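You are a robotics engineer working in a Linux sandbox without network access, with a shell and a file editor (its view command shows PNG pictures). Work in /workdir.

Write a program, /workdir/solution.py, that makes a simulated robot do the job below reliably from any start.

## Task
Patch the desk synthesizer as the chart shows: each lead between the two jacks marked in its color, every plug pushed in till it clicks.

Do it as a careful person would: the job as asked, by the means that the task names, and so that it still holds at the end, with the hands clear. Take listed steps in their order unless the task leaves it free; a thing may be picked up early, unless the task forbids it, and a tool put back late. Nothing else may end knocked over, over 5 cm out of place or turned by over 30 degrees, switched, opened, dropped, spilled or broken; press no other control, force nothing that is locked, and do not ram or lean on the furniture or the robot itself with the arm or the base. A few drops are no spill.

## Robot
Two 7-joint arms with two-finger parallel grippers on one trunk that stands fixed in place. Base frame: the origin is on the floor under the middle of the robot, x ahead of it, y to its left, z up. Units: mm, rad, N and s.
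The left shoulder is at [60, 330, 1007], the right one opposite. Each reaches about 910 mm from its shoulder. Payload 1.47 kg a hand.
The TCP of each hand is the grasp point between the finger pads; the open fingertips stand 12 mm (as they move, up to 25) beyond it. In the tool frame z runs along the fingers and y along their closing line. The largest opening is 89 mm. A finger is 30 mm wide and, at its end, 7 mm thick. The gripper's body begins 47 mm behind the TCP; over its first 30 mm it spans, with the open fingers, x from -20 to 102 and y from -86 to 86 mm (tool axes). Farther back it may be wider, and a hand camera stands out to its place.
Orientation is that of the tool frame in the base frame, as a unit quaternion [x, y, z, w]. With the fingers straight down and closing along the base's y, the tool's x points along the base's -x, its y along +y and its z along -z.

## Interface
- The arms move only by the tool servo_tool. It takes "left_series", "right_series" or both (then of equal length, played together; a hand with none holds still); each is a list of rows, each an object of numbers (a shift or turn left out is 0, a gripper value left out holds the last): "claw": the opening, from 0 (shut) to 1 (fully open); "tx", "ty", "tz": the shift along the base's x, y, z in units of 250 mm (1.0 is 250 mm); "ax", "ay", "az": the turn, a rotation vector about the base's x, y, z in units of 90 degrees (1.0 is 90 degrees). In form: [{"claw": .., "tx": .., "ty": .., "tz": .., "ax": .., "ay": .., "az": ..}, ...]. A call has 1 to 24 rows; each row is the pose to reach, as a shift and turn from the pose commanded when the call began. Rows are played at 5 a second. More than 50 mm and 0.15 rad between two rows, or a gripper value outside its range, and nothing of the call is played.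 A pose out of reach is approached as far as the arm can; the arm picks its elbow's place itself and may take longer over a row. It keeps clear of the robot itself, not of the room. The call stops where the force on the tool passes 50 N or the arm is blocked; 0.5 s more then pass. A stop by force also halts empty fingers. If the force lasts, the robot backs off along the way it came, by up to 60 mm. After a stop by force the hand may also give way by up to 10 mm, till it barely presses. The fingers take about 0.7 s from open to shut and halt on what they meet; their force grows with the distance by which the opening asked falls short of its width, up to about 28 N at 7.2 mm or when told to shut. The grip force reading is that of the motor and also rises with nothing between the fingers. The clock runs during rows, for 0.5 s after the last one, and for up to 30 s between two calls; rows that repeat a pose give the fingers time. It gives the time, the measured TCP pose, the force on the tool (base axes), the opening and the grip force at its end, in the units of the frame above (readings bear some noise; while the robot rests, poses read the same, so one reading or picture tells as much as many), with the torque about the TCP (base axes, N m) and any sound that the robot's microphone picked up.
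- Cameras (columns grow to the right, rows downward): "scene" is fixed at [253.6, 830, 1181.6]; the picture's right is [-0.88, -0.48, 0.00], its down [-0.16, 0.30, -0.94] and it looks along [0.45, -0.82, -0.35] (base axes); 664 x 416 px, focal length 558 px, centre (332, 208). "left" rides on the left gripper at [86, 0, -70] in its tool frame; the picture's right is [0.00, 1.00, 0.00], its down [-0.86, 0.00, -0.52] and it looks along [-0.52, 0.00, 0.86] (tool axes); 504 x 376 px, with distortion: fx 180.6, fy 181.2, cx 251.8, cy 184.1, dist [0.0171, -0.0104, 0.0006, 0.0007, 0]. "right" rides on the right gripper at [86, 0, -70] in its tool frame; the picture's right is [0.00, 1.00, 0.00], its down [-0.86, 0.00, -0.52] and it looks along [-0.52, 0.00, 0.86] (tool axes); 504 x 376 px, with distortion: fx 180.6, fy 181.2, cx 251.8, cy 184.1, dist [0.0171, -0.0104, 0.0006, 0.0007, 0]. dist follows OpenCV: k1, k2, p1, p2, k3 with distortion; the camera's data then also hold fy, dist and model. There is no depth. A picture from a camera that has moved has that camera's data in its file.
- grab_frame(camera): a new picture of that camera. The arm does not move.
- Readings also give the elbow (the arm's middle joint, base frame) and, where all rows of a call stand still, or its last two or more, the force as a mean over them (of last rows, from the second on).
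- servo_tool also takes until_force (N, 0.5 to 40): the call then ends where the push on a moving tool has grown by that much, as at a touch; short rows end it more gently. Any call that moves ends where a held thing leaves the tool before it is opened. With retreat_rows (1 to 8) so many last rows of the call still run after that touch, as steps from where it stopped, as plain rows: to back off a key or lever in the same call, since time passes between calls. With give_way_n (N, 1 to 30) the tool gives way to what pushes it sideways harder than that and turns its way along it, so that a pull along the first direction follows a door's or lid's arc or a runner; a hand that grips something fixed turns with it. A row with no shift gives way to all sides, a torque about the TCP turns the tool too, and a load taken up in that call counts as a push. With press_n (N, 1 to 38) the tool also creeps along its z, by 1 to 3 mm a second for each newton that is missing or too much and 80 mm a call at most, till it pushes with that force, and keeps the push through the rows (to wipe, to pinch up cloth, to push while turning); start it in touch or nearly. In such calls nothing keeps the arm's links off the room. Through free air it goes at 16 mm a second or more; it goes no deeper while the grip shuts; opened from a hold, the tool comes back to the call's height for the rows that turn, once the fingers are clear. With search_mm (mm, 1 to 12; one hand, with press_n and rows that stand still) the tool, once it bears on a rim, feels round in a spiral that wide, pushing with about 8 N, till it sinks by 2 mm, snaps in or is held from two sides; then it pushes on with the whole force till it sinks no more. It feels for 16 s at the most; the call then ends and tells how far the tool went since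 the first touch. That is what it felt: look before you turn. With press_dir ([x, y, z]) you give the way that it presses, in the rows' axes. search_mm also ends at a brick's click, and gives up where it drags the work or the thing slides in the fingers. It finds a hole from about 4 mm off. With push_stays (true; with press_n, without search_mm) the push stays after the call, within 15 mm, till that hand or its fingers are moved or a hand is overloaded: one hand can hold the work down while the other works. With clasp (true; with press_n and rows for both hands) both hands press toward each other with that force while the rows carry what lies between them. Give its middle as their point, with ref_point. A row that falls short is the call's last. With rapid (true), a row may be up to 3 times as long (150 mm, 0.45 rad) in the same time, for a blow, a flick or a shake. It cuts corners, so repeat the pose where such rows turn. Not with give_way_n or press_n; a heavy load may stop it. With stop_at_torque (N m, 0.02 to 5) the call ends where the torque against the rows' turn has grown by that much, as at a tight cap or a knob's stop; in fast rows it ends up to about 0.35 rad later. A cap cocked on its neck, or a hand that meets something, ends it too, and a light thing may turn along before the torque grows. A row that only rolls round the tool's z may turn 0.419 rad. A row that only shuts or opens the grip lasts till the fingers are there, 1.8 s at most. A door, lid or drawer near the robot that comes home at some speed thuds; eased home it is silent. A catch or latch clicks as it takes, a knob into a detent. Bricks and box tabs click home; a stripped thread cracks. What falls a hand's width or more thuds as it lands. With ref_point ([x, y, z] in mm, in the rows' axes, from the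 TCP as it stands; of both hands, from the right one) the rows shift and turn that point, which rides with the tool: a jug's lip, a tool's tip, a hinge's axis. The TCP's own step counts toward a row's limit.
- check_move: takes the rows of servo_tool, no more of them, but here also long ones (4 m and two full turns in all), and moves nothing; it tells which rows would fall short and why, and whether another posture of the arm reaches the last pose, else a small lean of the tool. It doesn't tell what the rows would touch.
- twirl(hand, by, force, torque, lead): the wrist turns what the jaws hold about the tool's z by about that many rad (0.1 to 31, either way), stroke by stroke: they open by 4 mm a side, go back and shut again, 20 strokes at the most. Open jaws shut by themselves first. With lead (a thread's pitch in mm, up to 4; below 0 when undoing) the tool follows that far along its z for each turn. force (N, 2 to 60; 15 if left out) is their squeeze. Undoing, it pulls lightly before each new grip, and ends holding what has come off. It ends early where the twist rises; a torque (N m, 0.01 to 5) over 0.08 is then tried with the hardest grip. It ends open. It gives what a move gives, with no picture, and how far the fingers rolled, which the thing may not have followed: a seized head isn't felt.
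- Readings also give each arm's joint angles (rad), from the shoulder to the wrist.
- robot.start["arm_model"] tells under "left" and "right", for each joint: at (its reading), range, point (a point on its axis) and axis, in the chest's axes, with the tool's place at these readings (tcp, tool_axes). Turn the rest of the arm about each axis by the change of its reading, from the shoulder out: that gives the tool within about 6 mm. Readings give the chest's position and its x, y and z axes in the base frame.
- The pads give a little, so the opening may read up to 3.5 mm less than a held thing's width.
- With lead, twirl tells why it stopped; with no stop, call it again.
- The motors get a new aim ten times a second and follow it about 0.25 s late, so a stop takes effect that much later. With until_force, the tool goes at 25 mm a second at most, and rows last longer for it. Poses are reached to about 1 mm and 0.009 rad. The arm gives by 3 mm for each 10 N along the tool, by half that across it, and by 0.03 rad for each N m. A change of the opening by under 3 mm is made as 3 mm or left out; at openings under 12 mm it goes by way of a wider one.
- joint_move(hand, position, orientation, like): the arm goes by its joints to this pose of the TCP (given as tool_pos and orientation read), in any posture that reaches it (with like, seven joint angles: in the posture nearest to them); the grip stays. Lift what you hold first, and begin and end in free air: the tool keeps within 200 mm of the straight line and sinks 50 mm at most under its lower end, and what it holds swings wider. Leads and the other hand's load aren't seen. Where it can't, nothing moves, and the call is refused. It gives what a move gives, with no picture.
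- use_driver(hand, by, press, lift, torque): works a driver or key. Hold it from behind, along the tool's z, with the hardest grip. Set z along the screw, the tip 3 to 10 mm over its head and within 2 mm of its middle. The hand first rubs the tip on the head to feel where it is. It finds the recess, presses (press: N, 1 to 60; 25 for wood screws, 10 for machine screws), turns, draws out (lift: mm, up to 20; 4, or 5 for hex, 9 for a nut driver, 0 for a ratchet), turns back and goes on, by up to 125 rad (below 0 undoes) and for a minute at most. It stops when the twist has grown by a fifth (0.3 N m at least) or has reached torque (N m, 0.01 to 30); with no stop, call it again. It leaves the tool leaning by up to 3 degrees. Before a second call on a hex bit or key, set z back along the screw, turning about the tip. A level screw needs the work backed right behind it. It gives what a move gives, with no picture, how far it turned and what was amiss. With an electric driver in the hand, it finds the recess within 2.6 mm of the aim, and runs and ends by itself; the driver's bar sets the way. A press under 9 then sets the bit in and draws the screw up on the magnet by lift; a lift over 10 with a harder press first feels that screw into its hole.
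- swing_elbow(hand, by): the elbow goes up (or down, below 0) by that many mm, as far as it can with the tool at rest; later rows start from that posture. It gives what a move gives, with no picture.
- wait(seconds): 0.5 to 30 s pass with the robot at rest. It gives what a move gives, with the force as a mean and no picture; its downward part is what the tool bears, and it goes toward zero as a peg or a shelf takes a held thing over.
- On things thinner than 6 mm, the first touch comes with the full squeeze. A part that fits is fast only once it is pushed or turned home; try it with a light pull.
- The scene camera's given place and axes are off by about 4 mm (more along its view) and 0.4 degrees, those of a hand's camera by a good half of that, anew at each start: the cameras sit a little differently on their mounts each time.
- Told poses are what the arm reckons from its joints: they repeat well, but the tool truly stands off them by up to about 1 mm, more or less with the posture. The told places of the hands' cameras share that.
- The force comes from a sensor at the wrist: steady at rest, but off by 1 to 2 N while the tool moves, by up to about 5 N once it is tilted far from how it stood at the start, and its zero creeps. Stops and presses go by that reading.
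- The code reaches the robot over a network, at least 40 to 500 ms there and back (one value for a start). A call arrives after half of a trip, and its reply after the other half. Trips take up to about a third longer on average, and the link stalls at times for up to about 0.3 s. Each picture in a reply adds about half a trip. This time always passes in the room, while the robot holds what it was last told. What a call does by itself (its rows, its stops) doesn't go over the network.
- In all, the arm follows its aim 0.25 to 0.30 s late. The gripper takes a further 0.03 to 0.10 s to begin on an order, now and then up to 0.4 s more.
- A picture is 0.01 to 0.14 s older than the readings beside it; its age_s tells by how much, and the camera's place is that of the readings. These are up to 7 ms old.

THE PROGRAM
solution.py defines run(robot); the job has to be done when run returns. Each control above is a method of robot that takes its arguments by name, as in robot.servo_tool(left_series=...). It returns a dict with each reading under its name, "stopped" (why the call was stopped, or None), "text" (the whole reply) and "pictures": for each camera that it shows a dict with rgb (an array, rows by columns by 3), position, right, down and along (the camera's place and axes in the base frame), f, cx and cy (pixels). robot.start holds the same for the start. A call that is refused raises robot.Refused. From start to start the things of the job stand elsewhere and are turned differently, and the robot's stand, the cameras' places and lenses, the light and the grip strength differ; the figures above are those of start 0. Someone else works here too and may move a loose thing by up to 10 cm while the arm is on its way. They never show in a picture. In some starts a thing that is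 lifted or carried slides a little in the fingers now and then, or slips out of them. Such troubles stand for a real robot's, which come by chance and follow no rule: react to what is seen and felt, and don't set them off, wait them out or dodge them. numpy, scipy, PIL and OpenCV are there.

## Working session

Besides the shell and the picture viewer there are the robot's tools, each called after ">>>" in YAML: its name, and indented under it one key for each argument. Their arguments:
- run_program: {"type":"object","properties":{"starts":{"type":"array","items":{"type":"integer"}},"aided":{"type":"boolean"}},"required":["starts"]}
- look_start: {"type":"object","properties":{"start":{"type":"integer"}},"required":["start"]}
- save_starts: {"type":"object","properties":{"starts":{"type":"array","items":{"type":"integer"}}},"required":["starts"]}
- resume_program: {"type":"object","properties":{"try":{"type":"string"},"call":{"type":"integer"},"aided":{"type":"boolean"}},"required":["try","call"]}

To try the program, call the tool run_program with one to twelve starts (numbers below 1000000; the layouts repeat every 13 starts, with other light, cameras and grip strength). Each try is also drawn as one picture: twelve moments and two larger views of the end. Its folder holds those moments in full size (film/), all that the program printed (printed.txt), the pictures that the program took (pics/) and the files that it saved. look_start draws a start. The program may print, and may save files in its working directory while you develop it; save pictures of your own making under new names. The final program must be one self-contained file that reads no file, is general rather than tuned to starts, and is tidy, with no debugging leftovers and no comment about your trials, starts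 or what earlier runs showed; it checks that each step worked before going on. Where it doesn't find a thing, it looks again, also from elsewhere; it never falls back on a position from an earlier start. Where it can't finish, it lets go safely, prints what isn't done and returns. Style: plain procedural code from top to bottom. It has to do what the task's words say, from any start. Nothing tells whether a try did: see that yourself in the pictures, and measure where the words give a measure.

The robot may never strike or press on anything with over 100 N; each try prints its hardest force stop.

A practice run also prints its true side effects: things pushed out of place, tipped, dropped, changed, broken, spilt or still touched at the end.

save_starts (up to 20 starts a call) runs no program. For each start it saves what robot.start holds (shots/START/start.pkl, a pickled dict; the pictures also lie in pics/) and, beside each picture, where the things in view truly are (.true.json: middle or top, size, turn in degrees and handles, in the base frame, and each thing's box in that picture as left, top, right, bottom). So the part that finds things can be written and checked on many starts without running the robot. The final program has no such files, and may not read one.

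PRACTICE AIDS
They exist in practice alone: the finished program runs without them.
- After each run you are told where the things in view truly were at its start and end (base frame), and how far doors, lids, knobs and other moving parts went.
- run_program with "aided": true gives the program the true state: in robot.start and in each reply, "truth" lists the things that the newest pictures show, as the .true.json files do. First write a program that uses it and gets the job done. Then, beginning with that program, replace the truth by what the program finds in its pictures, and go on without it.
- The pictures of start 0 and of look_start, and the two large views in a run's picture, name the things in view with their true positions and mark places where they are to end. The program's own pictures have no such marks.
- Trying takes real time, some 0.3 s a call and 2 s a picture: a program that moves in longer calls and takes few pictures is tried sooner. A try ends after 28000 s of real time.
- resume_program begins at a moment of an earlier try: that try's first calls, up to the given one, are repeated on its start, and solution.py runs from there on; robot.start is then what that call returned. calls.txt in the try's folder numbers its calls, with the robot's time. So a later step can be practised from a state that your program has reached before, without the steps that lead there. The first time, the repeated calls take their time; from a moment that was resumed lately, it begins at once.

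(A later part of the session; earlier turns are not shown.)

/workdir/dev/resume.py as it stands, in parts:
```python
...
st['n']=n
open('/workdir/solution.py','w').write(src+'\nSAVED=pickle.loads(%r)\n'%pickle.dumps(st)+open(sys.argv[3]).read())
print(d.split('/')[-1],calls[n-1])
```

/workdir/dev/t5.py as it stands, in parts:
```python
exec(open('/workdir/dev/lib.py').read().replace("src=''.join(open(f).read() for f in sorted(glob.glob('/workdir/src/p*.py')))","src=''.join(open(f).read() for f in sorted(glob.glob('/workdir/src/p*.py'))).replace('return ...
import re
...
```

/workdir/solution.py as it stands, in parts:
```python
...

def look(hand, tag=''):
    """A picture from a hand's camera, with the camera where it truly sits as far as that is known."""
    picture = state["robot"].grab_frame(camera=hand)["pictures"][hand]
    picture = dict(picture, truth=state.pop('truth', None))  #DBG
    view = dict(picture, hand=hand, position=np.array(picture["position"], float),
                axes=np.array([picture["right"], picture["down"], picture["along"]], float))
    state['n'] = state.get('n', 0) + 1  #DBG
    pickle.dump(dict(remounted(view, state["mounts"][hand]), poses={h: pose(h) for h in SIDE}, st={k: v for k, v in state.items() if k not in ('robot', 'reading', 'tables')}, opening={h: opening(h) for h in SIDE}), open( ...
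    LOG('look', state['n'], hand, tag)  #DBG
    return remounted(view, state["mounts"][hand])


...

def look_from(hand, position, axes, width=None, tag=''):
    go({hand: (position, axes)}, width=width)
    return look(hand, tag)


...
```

```bash
cd /workdir && cat src/p5_job.py
```

```text
# ---------------------------------------------------------------- finding the things

def look_at_table(hand, outward=350.0, height=950.0):
    take_posture(hand, np.array([620.0, outward * SIDE[hand], height]), tilted(0, np.radians(35)), WRIST_LOWERED)
    set_fingers(hand, 89)
    state["tables"][hand] = look(hand, 'table')
    return state["tables"][hand]


def front_views(hand, panel):
    """Pictures of the panel from before its front edge, where no cable stands in the hand's way."""
    side = SIDE[hand]
    axes = tilted(panel[3] / 2 - 0.35 * side, np.radians(66))
    views = [look_from(hand, on_panel(panel, [-side * outward, -115, 65]), axes, 89, 'front') for outward in (-60, 30, 120)]
    rest(hand)
    return views


def find_panel(hand, play):
    """The panel's place: roughly from the first viewpoint that shows its design, then closely from its marks."""
    for outward, swing, tilt in ((60, 25, 62), (190, 30, 68), (-60, 35, 68), (300, 40, 72)):
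        axes = tilted(np.radians(-swing * SIDE[hand]), np.radians(tilt))
        panel = search_panel(look_from(hand, np.array([540.0, outward * SIDE[hand], 940.0]), axes, 89, 'panel'))
        if panel is not None:
            views = front_views(hand, panel)
            panel = max((fit_panel([view], panel, 18, play) for view in views), key=lambda fit: fit[2])[0]
            panel, _, count = fit_panel(views, panel, 6, play)
            LOG('found panel', count)  #DBG
            if count >= 15:
                return panel
    raise Trouble("the synthesizer is not to be seen")


def survey():
    """Find the panel, learn how the cameras sit and see colours, and give the jacks of each colour on the chart."""
    for hand in SIDE:
        look_at_table(hand)
        rest(hand)
    for _ in range(3):
        panel, views = find_panel("left", 1.0), []
        for hand, side in SIDE.items():
            for outward, back, up, swing, tilt in ((110, -20, 50, 10, 55), (0, -20, 90, -25, 55), (-50, -80, 55, -35, 75),
                                                   (70, -70, 45, -15, 72), (50, -60, 115, -10, 85)):
                axes = tilted(panel[3] + np.radians(side * swing), np.radians(tilt))
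                views.append(look_from(hand, on_panel(panel, [-side * outward, back, up]), axes, 89, 'sv'))
            rest(hand)
        state["panel"], errors, count = fit_panel(views, panel, 8, 1.0)
        LOG('survey', count)  #DBG
        if count < 70:
            continue
        state["casts"] = {hand: colour_cast([view for view in views if view["hand"] == hand], state["panel"]) for hand in SIDE}
        LOG('casts', *state["casts"].values())  #DBG
        for view in views[::-1]:
            reading = read_chart(remounted(view, errors[view["hand"]]), table_height())
            if reading:
                patch, state["chart"] = reading
                state["mounts"] = errors
                return patch
    raise Trouble("the panel and the chart could not be made out")


def table_height():
    return state["panel"][2] - PANEL_RISE


def gap_to_case(points):
    """How far the points lie from the synthesizer, seen from above."""
    flat = (points - state["panel"][:3]) @ board_axes(state["panel"][3])[:2].T
    return np.linalg.norm(np.maximum(abs(flat) - [189, 87], 0), axis=-1)


def choose_hold(lead, view):
    """The best place to pinch a lead on the table: in reach, free, at the right length from a plug, and not missed before."""
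    plugs = lying_plugs(view, lead["colour"])
    spots = grid(np.arange(496, 900, 2), np.arange(-720, 721, 2), [table_height() + 2])
    spots, directions, merits = cable_holds([view], lead["colour"], spots[on_open_table(view, spots)])
    if not len(spots):
        return {"merit": -np.inf}
    tilts = np.full(len(spots), 2.0)
    for tilt in np.radians(np.arange(40, 3, -4)):
        wrists = spots + 70 * UP + (HAND_LENGTH + 25) * (np.cos(tilt) * UP - np.sin(tilt) * directions)
        tilts[np.linalg.norm(wrists - shoulder(view["hand"]), axis=1) < ARM_REACH] = tilt
    lengths, steps = along_cable(spots, np.reshape([plug[0] for plug in plugs], (-1, 3)))
    under_case = np.any((gap_to_case(spots) < 14) & (lengths < 210))
    aheads = np.where(np.sum(steps * directions, 1) < 0, -1, 1)
    merits = merits - ramp(abs(lengths - HOLD_LENGTH), 0, 40) - 0.8 * (lengths > 210) - 0.15 * (aheads < 0)
    merits = merits - 1.5 * ramp(gap_to_case(spots), 50, 32) - tilts ** 2
    for spot in lead["missed"]:
        merits = merits - 0.7 * (np.linalg.norm(spots - spot, axis=1) < 15)
    best = merits.argmax()
    LOG('hold', view['hand'], lead["colour"], merits[best], lengths[best], gap_to_case(spots[best]), np.degrees(tilts[best]), aheads[best], under_case, spots[best], directions[best])  #DBG
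    return {"merit": merits[best] + 3 * (min(plugs[0][2], 0.85) - 0.85 if plugs else -0.25), "spot": spots[best],
            "direction": directions[best], "tilt": tilts[best], "ahead": aheads[best], "under case": under_case,
            "fits": abs(lengths[best] - HOLD_LENGTH) < 28, "seen from": view["position"]}


def find_hold(lead):
    """The hand that can pinch a lead, and where. Each hand looks from several places if need be."""
    for hand in sorted(SIDE, key=lambda hand: -choose_hold(lead, state["tables"][hand])["merit"]):
        for outward, height, least in ((350, 950, 0.1), (470, 950, -0.2), (220, 1030, -0.4), (380, 1000, -1.8)):
            hold = choose_hold(lead, look_at_table(hand, outward, height))
            if hold["merit"] > least:
                return hand, hold
        rest(hand)
    raise Trouble("the lead is not to be seen on the table")


def watching_pose(place, azimuth, distance):
    """The pose from which a hand's camera sees a place, with the TCP that far from it."""
    return place - distance * heading(azimuth) + (10 + 0.25 * distance) * UP, tilted(azimuth, LEVEL_TILT)


def watch(hand, place, azimuth, distance, tag=''):
    return look_from(hand, *watching_pose(place, azimuth, distance), 70, tag)


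def find_hanging(hand, colour, place, span, azimuth):
    """Middle and axis of the lowest plug that hangs within span of a place, once it is still."""
    for attempt in range(4):
        views = [watch(hand, place, azimuth + swing + attempt % 2 * np.sign(azimuth) / 6, 115, 'far_' + colour) for swing in (0.3, -0.3)]
        plug = hanging_plug(views, colour, place, span)
        if plug:
            views = [watch(hand, plug[0], azimuth + swing, 65, 'close_' + colour) for swing in (-0.4, 0.4, 0)]
            plug = hanging_plug(views, colour, plug[0], (24, 24, 15))
            if plug and plug[2] < 0.1 + 0.02 * attempt:
                return plug[:2]
        call("wait", seconds=2)
    raise Trouble("no hanging plug is to be seen")


# ---------------------------------------------------------------- holding the cable

# Where a pinched cable lies in the tool frame, and how far from a plug's middle it is best pinched.
PINCH = np.array([-5.0, 0.0, 22.0])
HOLD_LENGTH = 133.0


def pinch_point(hand):
    position, axes = pose(hand)
    return position + axes @ PINCH


def pinching_pose(spot, direction, tilt):
    """The pose in which the fingertips stand on both sides of a cable: on the table, or well below a raised cable."""
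    axes = tilted(np.arctan2(direction[1], direction[0]), tilt)
    return np.append(spot[:2], max(spot[2] - 14, table_height())) - 5 * direction - axes @ [-15, 0, 25], axes


def holding_pose(lead, point):
    """The pose in which the holder has its cable at a point, with the shorter end toward the other hand."""
    side = SIDE[lead["holder"]]
    for tilt in np.radians(np.arange(30, 76, 3)):
        along = tilted(np.radians(-30 * side), tilt)[:, 2]
        if np.linalg.norm(point - shoulder(lead["holder"]) - (HAND_LENGTH + PINCH[2]) * along) < ARM_REACH - 10:
            break
    across = lead["ahead"] * unit(np.cross(along, heading(np.radians(-80 * side))))
    axes = np.column_stack([np.cross(across, along), across, along])
    return point - axes @ PINCH, axes


def hanging_point(hand):
    """Where a holder shows its lead to the other hand."""
    return np.array([650.0, 30.0 * SIDE[hand], 1240.0])


def pinch(hand, colour, hold):
    """Find a cable's place and height from close by, and shut the fingertips on it. Tells whether they have it."""
    spot, direction = hold["spot"], hold["direction"]
    position, axes = pinching_pose(spot, direction, hold["tilt"])
    go({hand: (position + 130 * UP, axes)}, width=30)
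    views = [look_from(hand, position + 65 * UP + shift * axes[:, 1], axes, None, 'near_' + colour) for shift in (-25, 25, 0)]
    sight = (hold["seen from"] - spot) / (hold["seen from"] - spot)[2]
    nearby = grid(np.arange(-6, 7, 3), np.arange(-9, 10), np.arange(0, 43, 3)) @ [direction, np.cross(UP, direction), sight]
    spots, directions, merits = cable_holds(views, colour, spot + nearby)
    LOG('near0', len(spots), float(merits.max(initial=-9)))  #DBG
    if not np.any(merits > -0.3):
        return False
    best = np.argmax(merits + spots[:, 2] / 100)
    LOG('near', spots[best] - spot, directions[best], merits[best])  #DBG
    position, axes = pinching_pose(spots[best], directions[best] * np.sign(directions[best] @ direction), hold["tilt"])
    go({hand: (position + 45 * UP, axes)}, width=14)
    go({hand: (position + 8 * UP, axes)}, speed=80)
    for _ in range(2):
        move({hand: (position - 4 * UP, axes)}, until_force=2.5)
        LOG('touch', pose(hand)[0] - position, force(hand))  #DBG
        if pose(hand)[0][2] < position[2] + 1.8:
            set_fingers(hand, 0)
            break
    LOG('picked', opening(hand))  #DBG
    return holds_cable(hand)


def lift_lead(lead):
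    """Take a lead off the table by its cable, so that its plugs hang beside the panel."""
    hand, hold = find_hold(lead)
    if not pinch(hand, lead["colour"], hold):
        lead["missed"].append(hold["spot"])
        set_fingers(hand, 16)
        go({hand: (pose(hand)[0] + 130 * UP, pose(hand)[1])})
        raise Trouble("the fingers missed the cable")
    lead.update(holder=hand, ahead=hold["ahead"], missed=[], tries=3 * hold["fits"])
    position, axes = pose(hand)
    go({hand: (position + 45 * UP, axes)}, speed=100)
    if hold["under case"]:
        # Drawn out sideways, a cable that runs under the case does not drag it along.
        go({hand: (position + 60 * UP + [0, 180 * SIDE[hand], 0], axes)}, speed=80)
    LOG('raised', opening(hand), force(hand))  #DBG
    outward = max(pose(hand)[0][1] * SIDE[hand], state["panel"][1] * SIDE[hand] + 270)
    for height in (1000, 1240):
        go({hand: holding_pose(lead, np.array([620.0, outward * SIDE[hand], height]))}, speed=160)
        if not holds_cable(hand):
            raise Trouble("the cable has slipped out")
    look(hand, 'up_' + lead['colour'])  #DBG
    LOG('lifted', opening(hand), force(hand), state["reading"][hand + "_joint angles"])  #DBG
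    if lead["colour"] in state['lay']:  #DBG
        state['lay'].remove(lead["colour"]); lead["tries"] = 0; hold["fits"] = False  #DBG
    if not hold["fits"]:
        raise Trouble("it has to be laid out and taken again")
    rest(OTHER[hand])


def over_panel(right, back, up):
    """A direction given in the panel's axes."""
    return unit(np.array([right, back, up], float) @ board_axes(state["panel"][3]))


def sleeve_top(jack):
    return on_panel(state["panel"], JACKS[jack] + (BODY_FRONT - SLEEVE_END) * UP)


def support_pose(lead, sleeve, way):
    """The holder's pose that keeps the cable up from a plug's sleeve, as nearly along way as the seated end allows."""
    point = sleeve + lead["legs"][-1] * way
    if len(lead["legs"]) == 2:
        seated = sleeve_top(lead["seated"][0])
        for share in np.linspace(0, 1, 41):
            point = sleeve + lead["legs"][1] * unit((1 - share) * way + share * unit(seated - sleeve))
            if np.linalg.norm(point - seated) < lead["legs"][0]:
                break
    return holding_pose(lead, point)


def lean_back(lead):
    """Bend the arch of a plugged lead toward the panel's back, and let it go where it no longer springs into the fingers."""
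    hand = lead["holder"]
    for up in (0.45, 1.1) if holds_cable(hand) else ():
        go({hand: support_pose(lead, sleeve_top(lead["seated"][-1]), over_panel(-0.3 * SIDE[hand], 1, up))}, speed=100)
    release_cable(lead)


def release_cable(lead):
    """Open the holder, draw it off the cable with care, and bring it to its side."""
    hand, lead["holder"] = lead["holder"], None
    set_fingers(hand, 30)
    position, axes = pose(hand)
    look(hand, 'open_' + lead['colour'])  #DBG
    if state.get('dip') and lead["seated"]:  #DBG
        move({hand: (position + 25 * axes[:, 2] + 10 * UP, axes)}, until_force=5); look(hand, 'dip_' + lead['colour'])  #DBG
    clear = np.append(position[:2] - 100 * axes[:2, 2], max(position[2] + 40, 1020))
    for _ in range(3):
        if not lead["seated"] or not move({hand: (clear, axes)}, until_force=3.5):
            break
        # The arch has caught on a finger. It slides off once its plugs lie straight ahead of the wide open hand.
        LOG('HOOKED', pose(hand)[0], force(hand))  #DBG
        look(hand, 'hook_' + lead['colour']); look(OTHER[hand], 'hook_' + lead['colour'])  #DBG
        foot = np.mean([sleeve_top(jack) for jack in lead["seated"]], 0)
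        move({hand: (foot - 110 * axes[:, 2] + 15 * UP, axes)}, speed=60, width=89)
        look(hand, 'unhook_' + lead['colour']); look(OTHER[hand], 'unhook_' + lead['colour'])  #DBG
        clear = foot - 240 * axes[:, 2] + 15 * UP
    go({hand: (np.append(clear[:2], max(clear[2], 1020)), axes)}, speed=150)
    go({hand: (np.array([600.0, 350.0 * SIDE[hand], 1030.0]), tilted(0, np.radians(35)))})


def free_lane(hand, colour):
    """The y of the barest strip of table at a hand's side, as that hand last saw it, but for the lead of this colour."""
    view = state["tables"][hand]
    lanes = state["panel"][1] + SIDE[hand] * np.arange(290, 501, 10)
    strips = grid(np.arange(540, 800, 3), np.arange(-60, 61, 3), [table_height()]) + np.outer(lanes, [0, 1, 0])[:, None]
    warmths = sample(warmth(view), view, strips)
    taken = sample(lead_map(view), view, strips) + 0.3 * (abs(warmths - np.median(warmths)) > 0.4)
    own = sample(cv2.dilate(colour_map(view, colour), np.ones((3, 3))), view, strips)
    return lanes[np.sum(taken * (1 - own), 1).argmin()]


def put_down(hand, colour):
    """Drag the lead that hangs from a hand out along a free strip of the table, so that it lies without kinks, and let it go."""
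    y = free_lane(hand, colour)
    position, axes = pose(hand)
    along = tilted(np.arctan2(y - shoulder(hand)[1], 700), np.radians(50))[:, 2]
    LOG('put down', y)  #DBG
    go({hand: (np.append(position[:2], 1200), axes)}, speed=130)
    axes = Rotation.align_vectors([along], [axes[:, 2]])[0].as_matrix() @ axes
    for x, height in ((640, 460), (790, 310), (700, 215), (615, 135), (540, 60)):
< truncated 10 characters >({hand: (np.array([x, y, table_height() + height]), axes)}, speed=130)
    look(hand, 'laid')  #DBG
    set_fingers(hand, 30)
    go({hand: (pose(hand)[0] - 50 * along + 30 * UP, axes)}, speed=100)


# ---------------------------------------------------------------- inserting a plug

# Where a plug's middle is held for inserting it: ahead of the TCP and below it.
GRIP_AHEAD, GRIP_BELOW = 10.0, 15.0
PIN_LENGTH = PIN_TIP - BODY_FRONT


def catching_pose(middle, axis, azimuth):
    """The pose in which the fingers take a hanging plug, level enough for the camera to pass its cable, the wrist off the table."""
    lean = np.cross(-UP, axis)
    leaning = turn(lean * np.arcsin(np.linalg.norm(lean)) / max(np.linalg.norm(lean), 1e-9))
    pitch = np.arcsin(axis @ heading(azimuth))
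    wrist_clear = np.arccos(max(table_height() + 135 - middle[2], -HAND_LENGTH) / HAND_LENGTH)
    tilt = min(WORK_TILT + np.clip(-pitch, 0, 0.1), wrist_clear - pitch)
    return middle + leaning @ (GRIP_BELOW * UP - GRIP_AHEAD * heading(azimuth)), leaning @ tilted(azimuth, tilt)


def catch(lead):
    """Take the next plug of the held lead from the air, and note how long its end of the cable is."""
    holder, hand = lead["holder"], OTHER[lead["holder"]]
    azimuth = -0.7 * SIDE[hand]
    if lead["seated"]:
        first, length = lead["seated"][0], lead["legs"][0]
        offset = np.array([-15 * SIDE[hand], -85 - JACKS[first, 1]])
        point = sleeve_top(first) + length * over_panel(*offset, np.sqrt(length ** 2 - offset @ offset))
        place, span = point + [0, 35 * SIDE[hand], length - 315], (60, 60, 45)
    else:
        point = hanging_point(holder)
        place, span = point - 223 * UP, (80, 80, 60)
        go({holder: holding_pose(lead, point)}, speed=160)
    go({holder: holding_pose(lead, point), hand: watching_pose(place, azimuth + 0.3, 115)}, speed=140)
    if not holds_cable(holder):
        raise Trouble("the cable has slipped out")
    middle, axis = find_hanging(hand, lead["colour"], place, span, azimuth)
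    length = np.linalg.norm(middle + SLEEVE_END * axis - pinch_point(holder)) - 5
    lead["legs"][len(lead["seated"]):] = [length]
    LOG('legs', np.array(lead['legs']))  #DBG
    if not lead["seated"] and not 165 < length < 234:
        lead["tries"] = 0
        raise Trouble("it has to be laid out and taken again")
    position, axes = catching_pose(middle, axis, azimuth)
    go({hand: (position - 45 * heading(azimuth), axes)}, width=30)
    go({hand: (position, axes)}, speed=100)
    set_fingers(hand, 0)
    position, axes = pose(hand)
    LOG('caught', opening(hand), (middle - position) @ axes, axis @ axes, 'from pinch', middle - pinch_point(holder), axis)  #DBG
    if not holds_plug(hand):
        raise Trouble("the fingers missed the plug")
    state["held"][hand] = (middle - position) @ axes * [1, 0, 1], unit(axis @ axes * [1, 0, 1])


def plug_pose(hand, tip, azimuth):
    """The pose in which a hand holds its plug upright with the pin's tip at a place."""
    middle, axis = state["held"][hand]
    axes = tilted(azimuth, np.arctan2(-axis[0], axis[2]))
    return tip + PIN_TIP * UP - axes @ middle, axes


def work_azimuth(hand, jack):
    """The way in which a hand points at a jack: as nearly from the front as the arm reaches with its wrist bent."""
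    way = on_panel(state["panel"], JACKS[jack] + 26 * UP) - shoulder(hand)
    for inward in np.radians(np.arange(15, 46, 2)):
        azimuth = state["panel"][3] / 2 - SIDE[hand] * inward
        along = tilted(azimuth, WORK_TILT)[:, 2]
        reach = np.hypot(way @ along - HAND_LENGTH, np.linalg.norm(np.cross(way, along)) + WRIST_OFFSET)
        if reach < ARM_REACH or SIDE[hand] * (azimuth - np.arctan2(way[1], way[0])) < 0.2:
            break
    return azimuth


def carry(lead, tip, azimuth, follow=0.0):
    """Bring the held plug's tip to a place. The holder comes along and stands ready for the plug to sink by follow."""
    holder, hand = lead["holder"], OTHER[lead["holder"]]
    way = over_panel(0.1 * SIDE[hand], 0.12, 1)
    if lead["seated"]:
        # However short this end is, the holder stays far enough aside and back to leave room for the other hand's camera.
        way = over_panel(30 * SIDE[hand], 20, np.sqrt(max(lead["legs"][1], 45) ** 2 - 30 ** 2 - 20 ** 2))
    go({hand: plug_pose(hand, tip, azimuth), holder: support_pose(lead, tip + (PIN_TIP - SLEEVE_END - follow) * UP, way)}, speed=140)
    if not holds_plug(hand):
        raise Trouble("the plug has slipped out")
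    if not lead["seated"] and not holds_cable(holder):
        raise Trouble("the cable has slipped out")


def aim(lead, jack, azimuth):
    """Bring the held plug just over a jack. Gives the jack's place as the same hand's camera sees it between the fingers."""
    hand, panel = OTHER[lead["holder"]], state["panel"]
    hole = on_panel(panel, JACKS[jack])
    carry(lead, on_panel(panel, [JACKS[jack, 0], -90, max(pose(hand)[0][2] - hole[2] - 140, 65)]), azimuth)
    carry(lead, hole + 50 * UP, azimuth)
    holes = find_holes(look(hand, 'above_' + lead['colour']), panel, 0.45)
    gaps = np.linalg.norm(holes - hole, axis=1)
    LOG('hole', holes[gaps.argmin()] - hole if len(holes) else None, len(holes))  #DBG
    if np.any(gaps < 3.5):
        hole = holes[gaps.argmin()]
    elif jack not in lead["hidden"]:
        lead["hidden"].append(jack)
        raise Trouble("the jack does not show at its place")
    carry(lead, hole + 12 * UP, azimuth, 12 + PIN_LENGTH)
    look(hand, 'hover_' + lead['colour'])  #DBG
    return hole


def push(hand, free, limit, lowest):
    """Push straight down, giving way to side forces, till a click, a force limit or a lowest height of the TCP."""
    axes = pose(hand)[1]
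    for _ in range(16):
        load = force(hand) - free
        if state["clicked"] or load[2] > limit or pose(hand)[0][2] < lowest:
            break
        shift, spin = np.array([0.2 * load[0], 0.2 * load[1], -3.5]), step_to(hand, pose(hand)[0], axes)[1]
        call("servo_tool", **{hand + "_series": [row(shift / 2, spin / 2), row(shift, spin)]})
        LOG('push', pose(hand)[0] - state['seat'], force(hand) - free)  #DBG


def ease(hand, free):
    """Give way till the hand barely presses."""
    for _ in range(5):
        load = force(hand) - free
        if np.linalg.norm(load) < 4:
            break
        call("servo_tool", **{hand + "_series": [row(load * [0.2, 0.2, 0.5])]})


def enter(hand, hole, azimuth):
    """Lower the pin into its hole, feeling for it if it lands on the rim. Gives whether it is in, and the force on the free hand."""
    for _ in range(2):
        move({hand: plug_pose(hand, hole + 3 * UP, azimuth)})
    call("wait", seconds=0.5)
    free, rim = force(hand), plug_pose(hand, hole, azimuth)[0][2]
    move({hand: plug_pose(hand, hole - 8 * UP, azimuth)}, speed=20, until_force=6)
    LOG('down', pose(hand)[0] - state['seat'], force(hand) - free)  #DBG
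    touch = pose(hand)[0][2]

    def inside():
        return state["clicked"] or pose(hand)[0][2] < max(rim - 7.5, min(rim - 3, touch - 2.3))

    if touch < rim - 2:
        push(hand, free, 8, rim - 8)
    if not inside():
        ease(hand, free)
        call("servo_tool", **{hand + "_series": [{}] * 10}, press_n=9, search_mm=5, press_dir=[0, 0, -1])
        LOG('search', pose(hand)[0] - state['seat'], force(hand) - free)  #DBG
    return inside(), free


def press_home(hand, free, seat, axes):
    """Push an entered plug on till it clicks. seat is the TCP's height with the plug home."""
    push(hand, free, 25, seat - 4)
    ease(hand, free)
    for _ in range(3):
        if not state["clicked"]:
            # Shut on the sleeve, the fingers bear on the body's shoulder and cannot slide along the plug.
            set_fingers(hand, 20)
            move({hand: (np.append(pose(hand)[0][:2], seat + 28), axes)}, speed=80)
            set_fingers(hand, 0)
            LOG('shoulder', opening(hand))  #DBG
            push(hand, free, 40, seat + 10)
            ease(hand, free)


def insert(lead, jack):
    """Push the held plug into a jack till it clicks, and draw the hand back."""
    hand = OTHER[lead["holder"]]
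    azimuth = work_azimuth(hand, jack)
    hole = aim(lead, jack, azimuth)
    seat, axes = plug_pose(hand, hole - PIN_LENGTH * UP, azimuth)
    LOG('insert', hand, jack, np.degrees(azimuth - state["panel"][3]), state["reading"][hand + "_joint angles"])  #DBG
    state["clicked"] = False
    state['seat'] = seat  #DBG
    # The fingers centre the plug between them, so only its place along them is in doubt.
    for ahead in (0, -6, 6):
        entered, free = enter(hand, hole + ahead * heading(azimuth), azimuth)
        if entered:
            break
        move({hand: (pose(hand)[0] + 10 * UP, axes)})
    else:
        carry(lead, hole + 50 * UP, azimuth)
        raise Trouble("the pin did not find its hole")
    lead["seated"].append(jack)
    press_home(hand, free, seat[2], axes)
    if state["clicked"]:
        lead["clicked"].append(jack)
    set_fingers(hand, 20)
    position = pose(hand)[0]
    go({hand: (position - 45 * heading(azimuth) + 8 * UP, axes)}, speed=100)
    go({hand: (position - 110 * heading(azimuth) + 70 * UP, axes)})


# ---------------------------------------------------------------- the job

def back_out(lead):
    """Free the working hand. Hold the lead up for another try, or lay it back on the table if this hold is no good."""
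    holder, hand = lead["holder"], OTHER[lead["holder"]]
    lead["tries"] -= 1
    if not holds_cable(holder):
        release_cable(lead)
        if holds_plug(hand) and not lead["seated"]:
            put_down(hand, lead["colour"])
    set_fingers(hand, 30)
    position, axes = pose(hand)
    go({hand: (position - 70 * unit(axes[:, 2] * [1, 1, 0]) + 30 * UP, axes)}, speed=120)
    rest(hand)
    if not lead["holder"]:
        return
    if len(lead["seated"]) == 1:
        point = sleeve_top(lead["seated"][0]) + (lead["legs"][0] - 15) * over_panel(-0.3 * SIDE[holder], 0.15, 1)
        go({holder: holding_pose(lead, point)}, speed=100)
    elif not lead["seated"] and lead["tries"] > 0:
        go({holder: holding_pose(lead, hanging_point(holder))}, speed=130)
    elif not lead["seated"]:
        put_down(holder, lead["colour"])
        release_cable(lead)


def patch_lead(colour, jacks):
    """Put both plugs of a lead into their jacks, the one on the holder's side first. Gives the jacks in which a plug clicked."""
    lead = {"colour": colour, "holder": None, "seated": [], "clicked": [], "legs": [], "missed": [], "hidden": []}
    state['lead'] = lead  #DBG
    for _ in range(12):
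        try:
            if lead["holder"]:
                hand = OTHER[lead["holder"]]
                back_out(lead)
                state["panel"] = find_panel(hand, 0.2)
            if lead["seated"] and not lead["holder"]:
                break
            if not lead["holder"]:
                lift_lead(lead)
            for jack in jacks[::SIDE[lead["holder"]]]:
                if jack not in lead["seated"]:
                    catch(lead)
                    insert(lead, jack)
            hand = OTHER[lead["holder"]]
            lean_back(lead)
            look(hand, 'end_' + colour)  #DBG
            rest(hand)
            break
        except Trouble as trouble:
            print(f"{colour} lead: {trouble}")
            LOG('TROUBLE', colour, str(trouble), opening('left'), opening('right'))  #DBG
            look('left', 'trouble'); look('right', 'trouble')  #DBG
            state['nt'] = state.get('nt', 0) + 1  #DBG
            if state['nt'] > 9: raise  #DBG
    if lead["holder"]:
        lead["tries"] = 0
        back_out(lead)
    if lead["holder"]:
        lean_back(lead)
    return lead["clicked"]


def next_colour(patch):
    """The lead to do next. A module's back jack has to be filled before its front jacks, which hide it from the hand."""
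    def rank(colour):
        backs = {jack // 3 for other in patch if other != colour for jack in patch[other] if jack % 3 == 0}
        blocking = any(jack // 3 in backs for jack in patch[colour])
        return blocking, all(jack % 3 for jack in patch[colour]), np.ptp(JACKS[patch[colour], 0])

    return min(patch, key=rank)


def plugs_seen(patch):
    """The jacks in which, seen from both sides, a plug of the chart's colour stands."""
    for hand in SIDE:
        rest(hand)
    views = [view for hand in SIDE for view in front_views(hand, state["panel"])]
    panel = fit_panel(views, state["panel"], 12, 0.2)[0]
    seen = set()
    for colour, jacks in patch.items():
        maps = [colour_map(view, colour) for view in views]
        for jack in jacks:
            body = on_panel(panel, JACKS[jack] + np.outer([6, 11, 16, 21], UP))
            if sum(sample(image, view, body).mean() > 0.5 for image, view in zip(maps, views)) >= 2:
                seen.add(jack)
    return seen


def shove():  #DBG
    for hand in SIDE: look_at_table(hand); rest(hand)  #DBG
    P = find_panel("left", 1.0)  #DBG
    far = np.linalg.norm(on_panel(P, JACKS[12] + 26 * UP) - shoulder('left'))  #DBG
    rng = np.random.default_rng(int(state["robot"].start["pictures"]["left"]["rgb"].sum()))  #DBG
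    u, amount = (30, np.clip((rng.uniform(885, 898) - far) / 0.85, 5, 45)) if far > 830 else (rng.choice([-70, 70]), 25)  #DBG
    axes = tilted(P[3], np.radians(55)); at = lambda v, z: on_panel(P, [u, v, z]) - 25 * axes[:, 2]  #DBG
    h = 'right' if at(0, 0)[1] < 0 else 'left'  #DBG
    go({h: (at(-130, 60), axes)}, width=0); go({h: (at(-105, -25), axes)}); move({h: (at(-87 + amount, -25), axes)}, speed=25)  #DBG
    move({h: (at(-110, -20), axes)}); go({h: (at(-130, 80), axes)}); rest(h)  #DBG
    LOG('SHOVED', far, u, amount)  #DBG
#DBG
#DBG
def run(robot):
    state.update(robot=robot, reading=robot.start, mounts={hand: np.zeros(6) for hand in SIDE}, tables={}, held={}, clicked=False)
    state["robot"] = Spy(robot)  #DBG
    state.update(dip=False, lay=[])  #DBG
    patch, done = {}, set()
    try:
        if robot.start.get("truth"): shove()  #DBG
        patch = survey()
        LOG('FAR', np.linalg.norm(on_panel(state["panel"], JACKS[12] + 26 * UP) - shoulder('left')), np.linalg.norm(on_panel(state["panel"], JACKS[1] + 26 * UP) - shoulder('right')))  #DBG
        waiting = dict(patch)
        while waiting:
            colour = next_colour(waiting)
            done.update(patch_lead(colour, waiting.pop(colour)))
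        done &= plugs_seen(patch)
    except Trouble as trouble:
        LOG('TROUBLE fatal', str(trouble))  #DBG
        print(f"Stopped: {trouble}.")
        call("servo_tool", left_series=[{"claw": 0.5}], right_series=[{"claw": 0.5}])
    missing = [f"{colour} lead ({len(done & set(jacks))} of 2 plugs in)" for colour, jacks in patch.items() if not done >= set(jacks)]
    if missing or not patch:
        print("Not done:", ", ".join(missing) or "all leads")
    else:
        print("All leads are patched as the chart shows.")
```

```bash
cd /workdir && cp -r src src_v5 && cp solution.py dev/solution_debug_v5.py && cat > dev/strip.py <<'EOF'
import re, glob, ast
text = "".join(open(f).read() for f in sorted(glob.glob('/workdir/src/p*.py')))
text = "\n".join(l for l in text.split("\n") if not l.rstrip().endswith("#DBG"))
subs = [
 ("def look(hand, tag=''):", "def look(hand):"),
 ("def look_from(hand, position, axes, width=None, tag=''):", "def look_from(hand, position, axes, width=None):"),
 ("return look(hand, tag)", "return look(hand)"),
 ("look(hand, 'table')", "look(hand)"),
 (", 89, 'front')", ", 89)"), (", 89, 'panel')", ", 89)"), (", 89, 'sv')", ", 89)"),
 ("def watch(hand, place, azimuth, distance, tag=''):", "def watch(hand, place, azimuth, distance):"),
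 (", 70, tag)", ", 70)"),
 (", 115, 'far_' + colour)", ", 115)"), (", 65, 'close_' + colour)", ", 65)"),
 (", axes, None, 'near_' + colour)", ", axes)"),
 ("look(hand, 'above_' + lead['colour'])", "look(hand)"),
]
for a, b in subs:
    assert text.count(a) == 1, (a, text.count(a))
    text = text.replace(a, b)
text = re.sub(r"\n{4,}", "\n\n\n", text)
tree = ast.parse(text)
assert "DBG" not in text and "LOG" not in text and "tag" not in re.findall(r"\w+", text) and "truth" not in text
open('/workdir/solution.py', 'w').write(text)

# unused names
used = {n.id for n in ast.walk(tree) if isinstance(n, ast.Name) and isinstance(n.ctx, ast.Load)}
for node in tree.body:
    if isinstance(node, (ast.FunctionDef, ast.ClassDef)) and node.name not in used and node.name != 'run': print('unused def', node.name)
    if isinstance(node, ast.Assign):
        for n in ast.walk(node):
            if isinstance(n, ast.Name) and isinstance(n.ctx, ast.Store) and n.id not in used: print('unused const', n.id)
    if isinstance(node, (ast.Import, ast.ImportFrom)):
        for a in node.names:
            if (a.asname or a.name) not in used: print('unused import', a.name)
    if isinstance(node, ast.FunctionDef):
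        loads = {n.id for n in ast.walk(node) if isinstance(n, ast.Name) and isinstance(n.ctx, ast.Load)}
        stores = {n.id for n in ast.walk(node) if isinstance(n, ast.Name) and isinstance(n.ctx, ast.Store)} | {a.arg for a in ast.walk(node) if isinstance(a, ast.arg)}
        for s in stores - loads - {'_'}: print('unused local', node.name, s)
print(len(text.split("\n")), 'lines; longest', max(map(len, text.split("\n"))))
EOF
python dev/strip.py && grep -n "truncated\|^def run" solution.py; sed -n '/^def put_down/,/^# -----/p' solution.py; grep -n -B3 -A3 "^# -----" solution.py | head -120
```

```text
1156 lines; longest 139
1138:def run(robot):
def put_down(hand, colour):
    """Drag the lead that hangs from a hand out along a free strip of the table, so that it lies without kinks, and let it go."""
    y = free_lane(hand, colour)
    position, axes = pose(hand)
    along = tilted(np.arctan2(y - shoulder(hand)[1], 700), np.radians(50))[:, 2]
    go({hand: (np.append(position[:2], 1200), axes)}, speed=130)
    axes = Rotation.align_vectors([along], [axes[:, 2]])[0].as_matrix() @ axes
    for x, height in ((640, 460), (790, 310), (700, 215), (615, 135), (540, 60)):
        go({hand: (np.array([x, y, table_height() + height]), axes)}, speed=130)
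    set_fingers(hand, 30)
    go({hand: (pose(hand)[0] - 50 * along + 30 * UP, axes)}, speed=100)


# ---------------------------------------------------------------- inserting a plug
46-    """A step did not work."""
47-
48-
49:# ---------------------------------------------------------------- geometry
50-
51-def unit(vector):
52-    return vector / np.linalg.norm(vector, axis=-1, keepdims=True)
--
88-    return np.stack(np.meshgrid(*ranges, indexing="ij"), -1).reshape(-1, len(ranges)).astype(float)
89-
90-
91:# ---------------------------------------------------------------- pictures
92-
93-def remounted(view, error):
94-    """The view with its camera shifted and turned by a mounting error (six numbers, camera axes)."""
--
172-    return ramp(np.max([colour_map(view, colour) for colour in HUES], 0), 0.5, 0.9) * ramp(abs(logs).max(2), 0.2, 0.35)
173-
174-
175:# ---------------------------------------------------------------- the panel and the chart
176-
177-def design_score(view, middles, axes, knob_height):
178-    """How well the panel's design, with its blue and grey stripes and dark knobs, shows at each of the middles."""
--
305-    return (gaps.argmin(0) == list(HUES).index(colour)) * ramp(saturation, 0.22, 0.42)
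306-
307-
308:# ---------------------------------------------------------------- plugs
309-
310-def plug_scores(views, maps, middles, axis):
311-    """How well a plug with this axis shows at each of the middles: body and cable coloured, flanks and front not."""
--
422-    return min(plugs, key=lambda plug: 30 * (plug[0][2] > min(other[0][2] for other in plugs) + 15) + 400 * plug[2], default=None)
423-
424-
425:# ---------------------------------------------------------------- cables
426-
427-def cable_holds(views, colour, spots):
428-    """Those of the spots at which a lead's cable shows in all views, its directions there and how good each is to pinch.
--
464-    return lengths[:len(spots)], points[np.maximum(previous[:len(spots)], 0)] - spots
465-
466-
467:# ---------------------------------------------------------------- the robot
468-
469-# Joint angles with the elbow up and the hand bent up from the forearm, or down from it.
470-WRIST_RAISED = [0, 0.5, 0, 2.6, 0, -1.3, 0]
--
595-        call("swing_elbow", hand=hand, by=150)
596-
597-
598:# ---------------------------------------------------------------- finding the things
599-
600-def look_at_table(hand, outward=350.0, height=950.0):
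601-    take_posture(hand, np.array([620.0, outward * SIDE[hand], height]), tilted(0, np.radians(35)), WRIST_LOWERED)
--
721-    raise Trouble("no hanging plug is to be seen")
722-
723-
724:# ---------------------------------------------------------------- holding the cable
725-
726-# Where a pinched cable lies in the tool frame, and how far from a plug's middle it is best pinched.
727-PINCH = np.array([-5.0, 0.0, 22.0])
--
873-    go({hand: (pose(hand)[0] - 50 * along + 30 * UP, axes)}, speed=100)
874-
875-
876:# ---------------------------------------------------------------- inserting a plug
877-
878-# Where a plug's middle is held for inserting it: ahead of the TCP and below it.
879-GRIP_AHEAD, GRIP_BELOW = 10.0, 15.0
--
1052-    go({hand: (position - 110 * heading(azimuth) + 70 * UP, axes)})
1053-
1054-
1055:# ---------------------------------------------------------------- the job
1056-
1057-def back_out(lead):
1058-    """Free the working hand. Hold the lead up for another try, or lay it back on the table if this hold is no good."""
```

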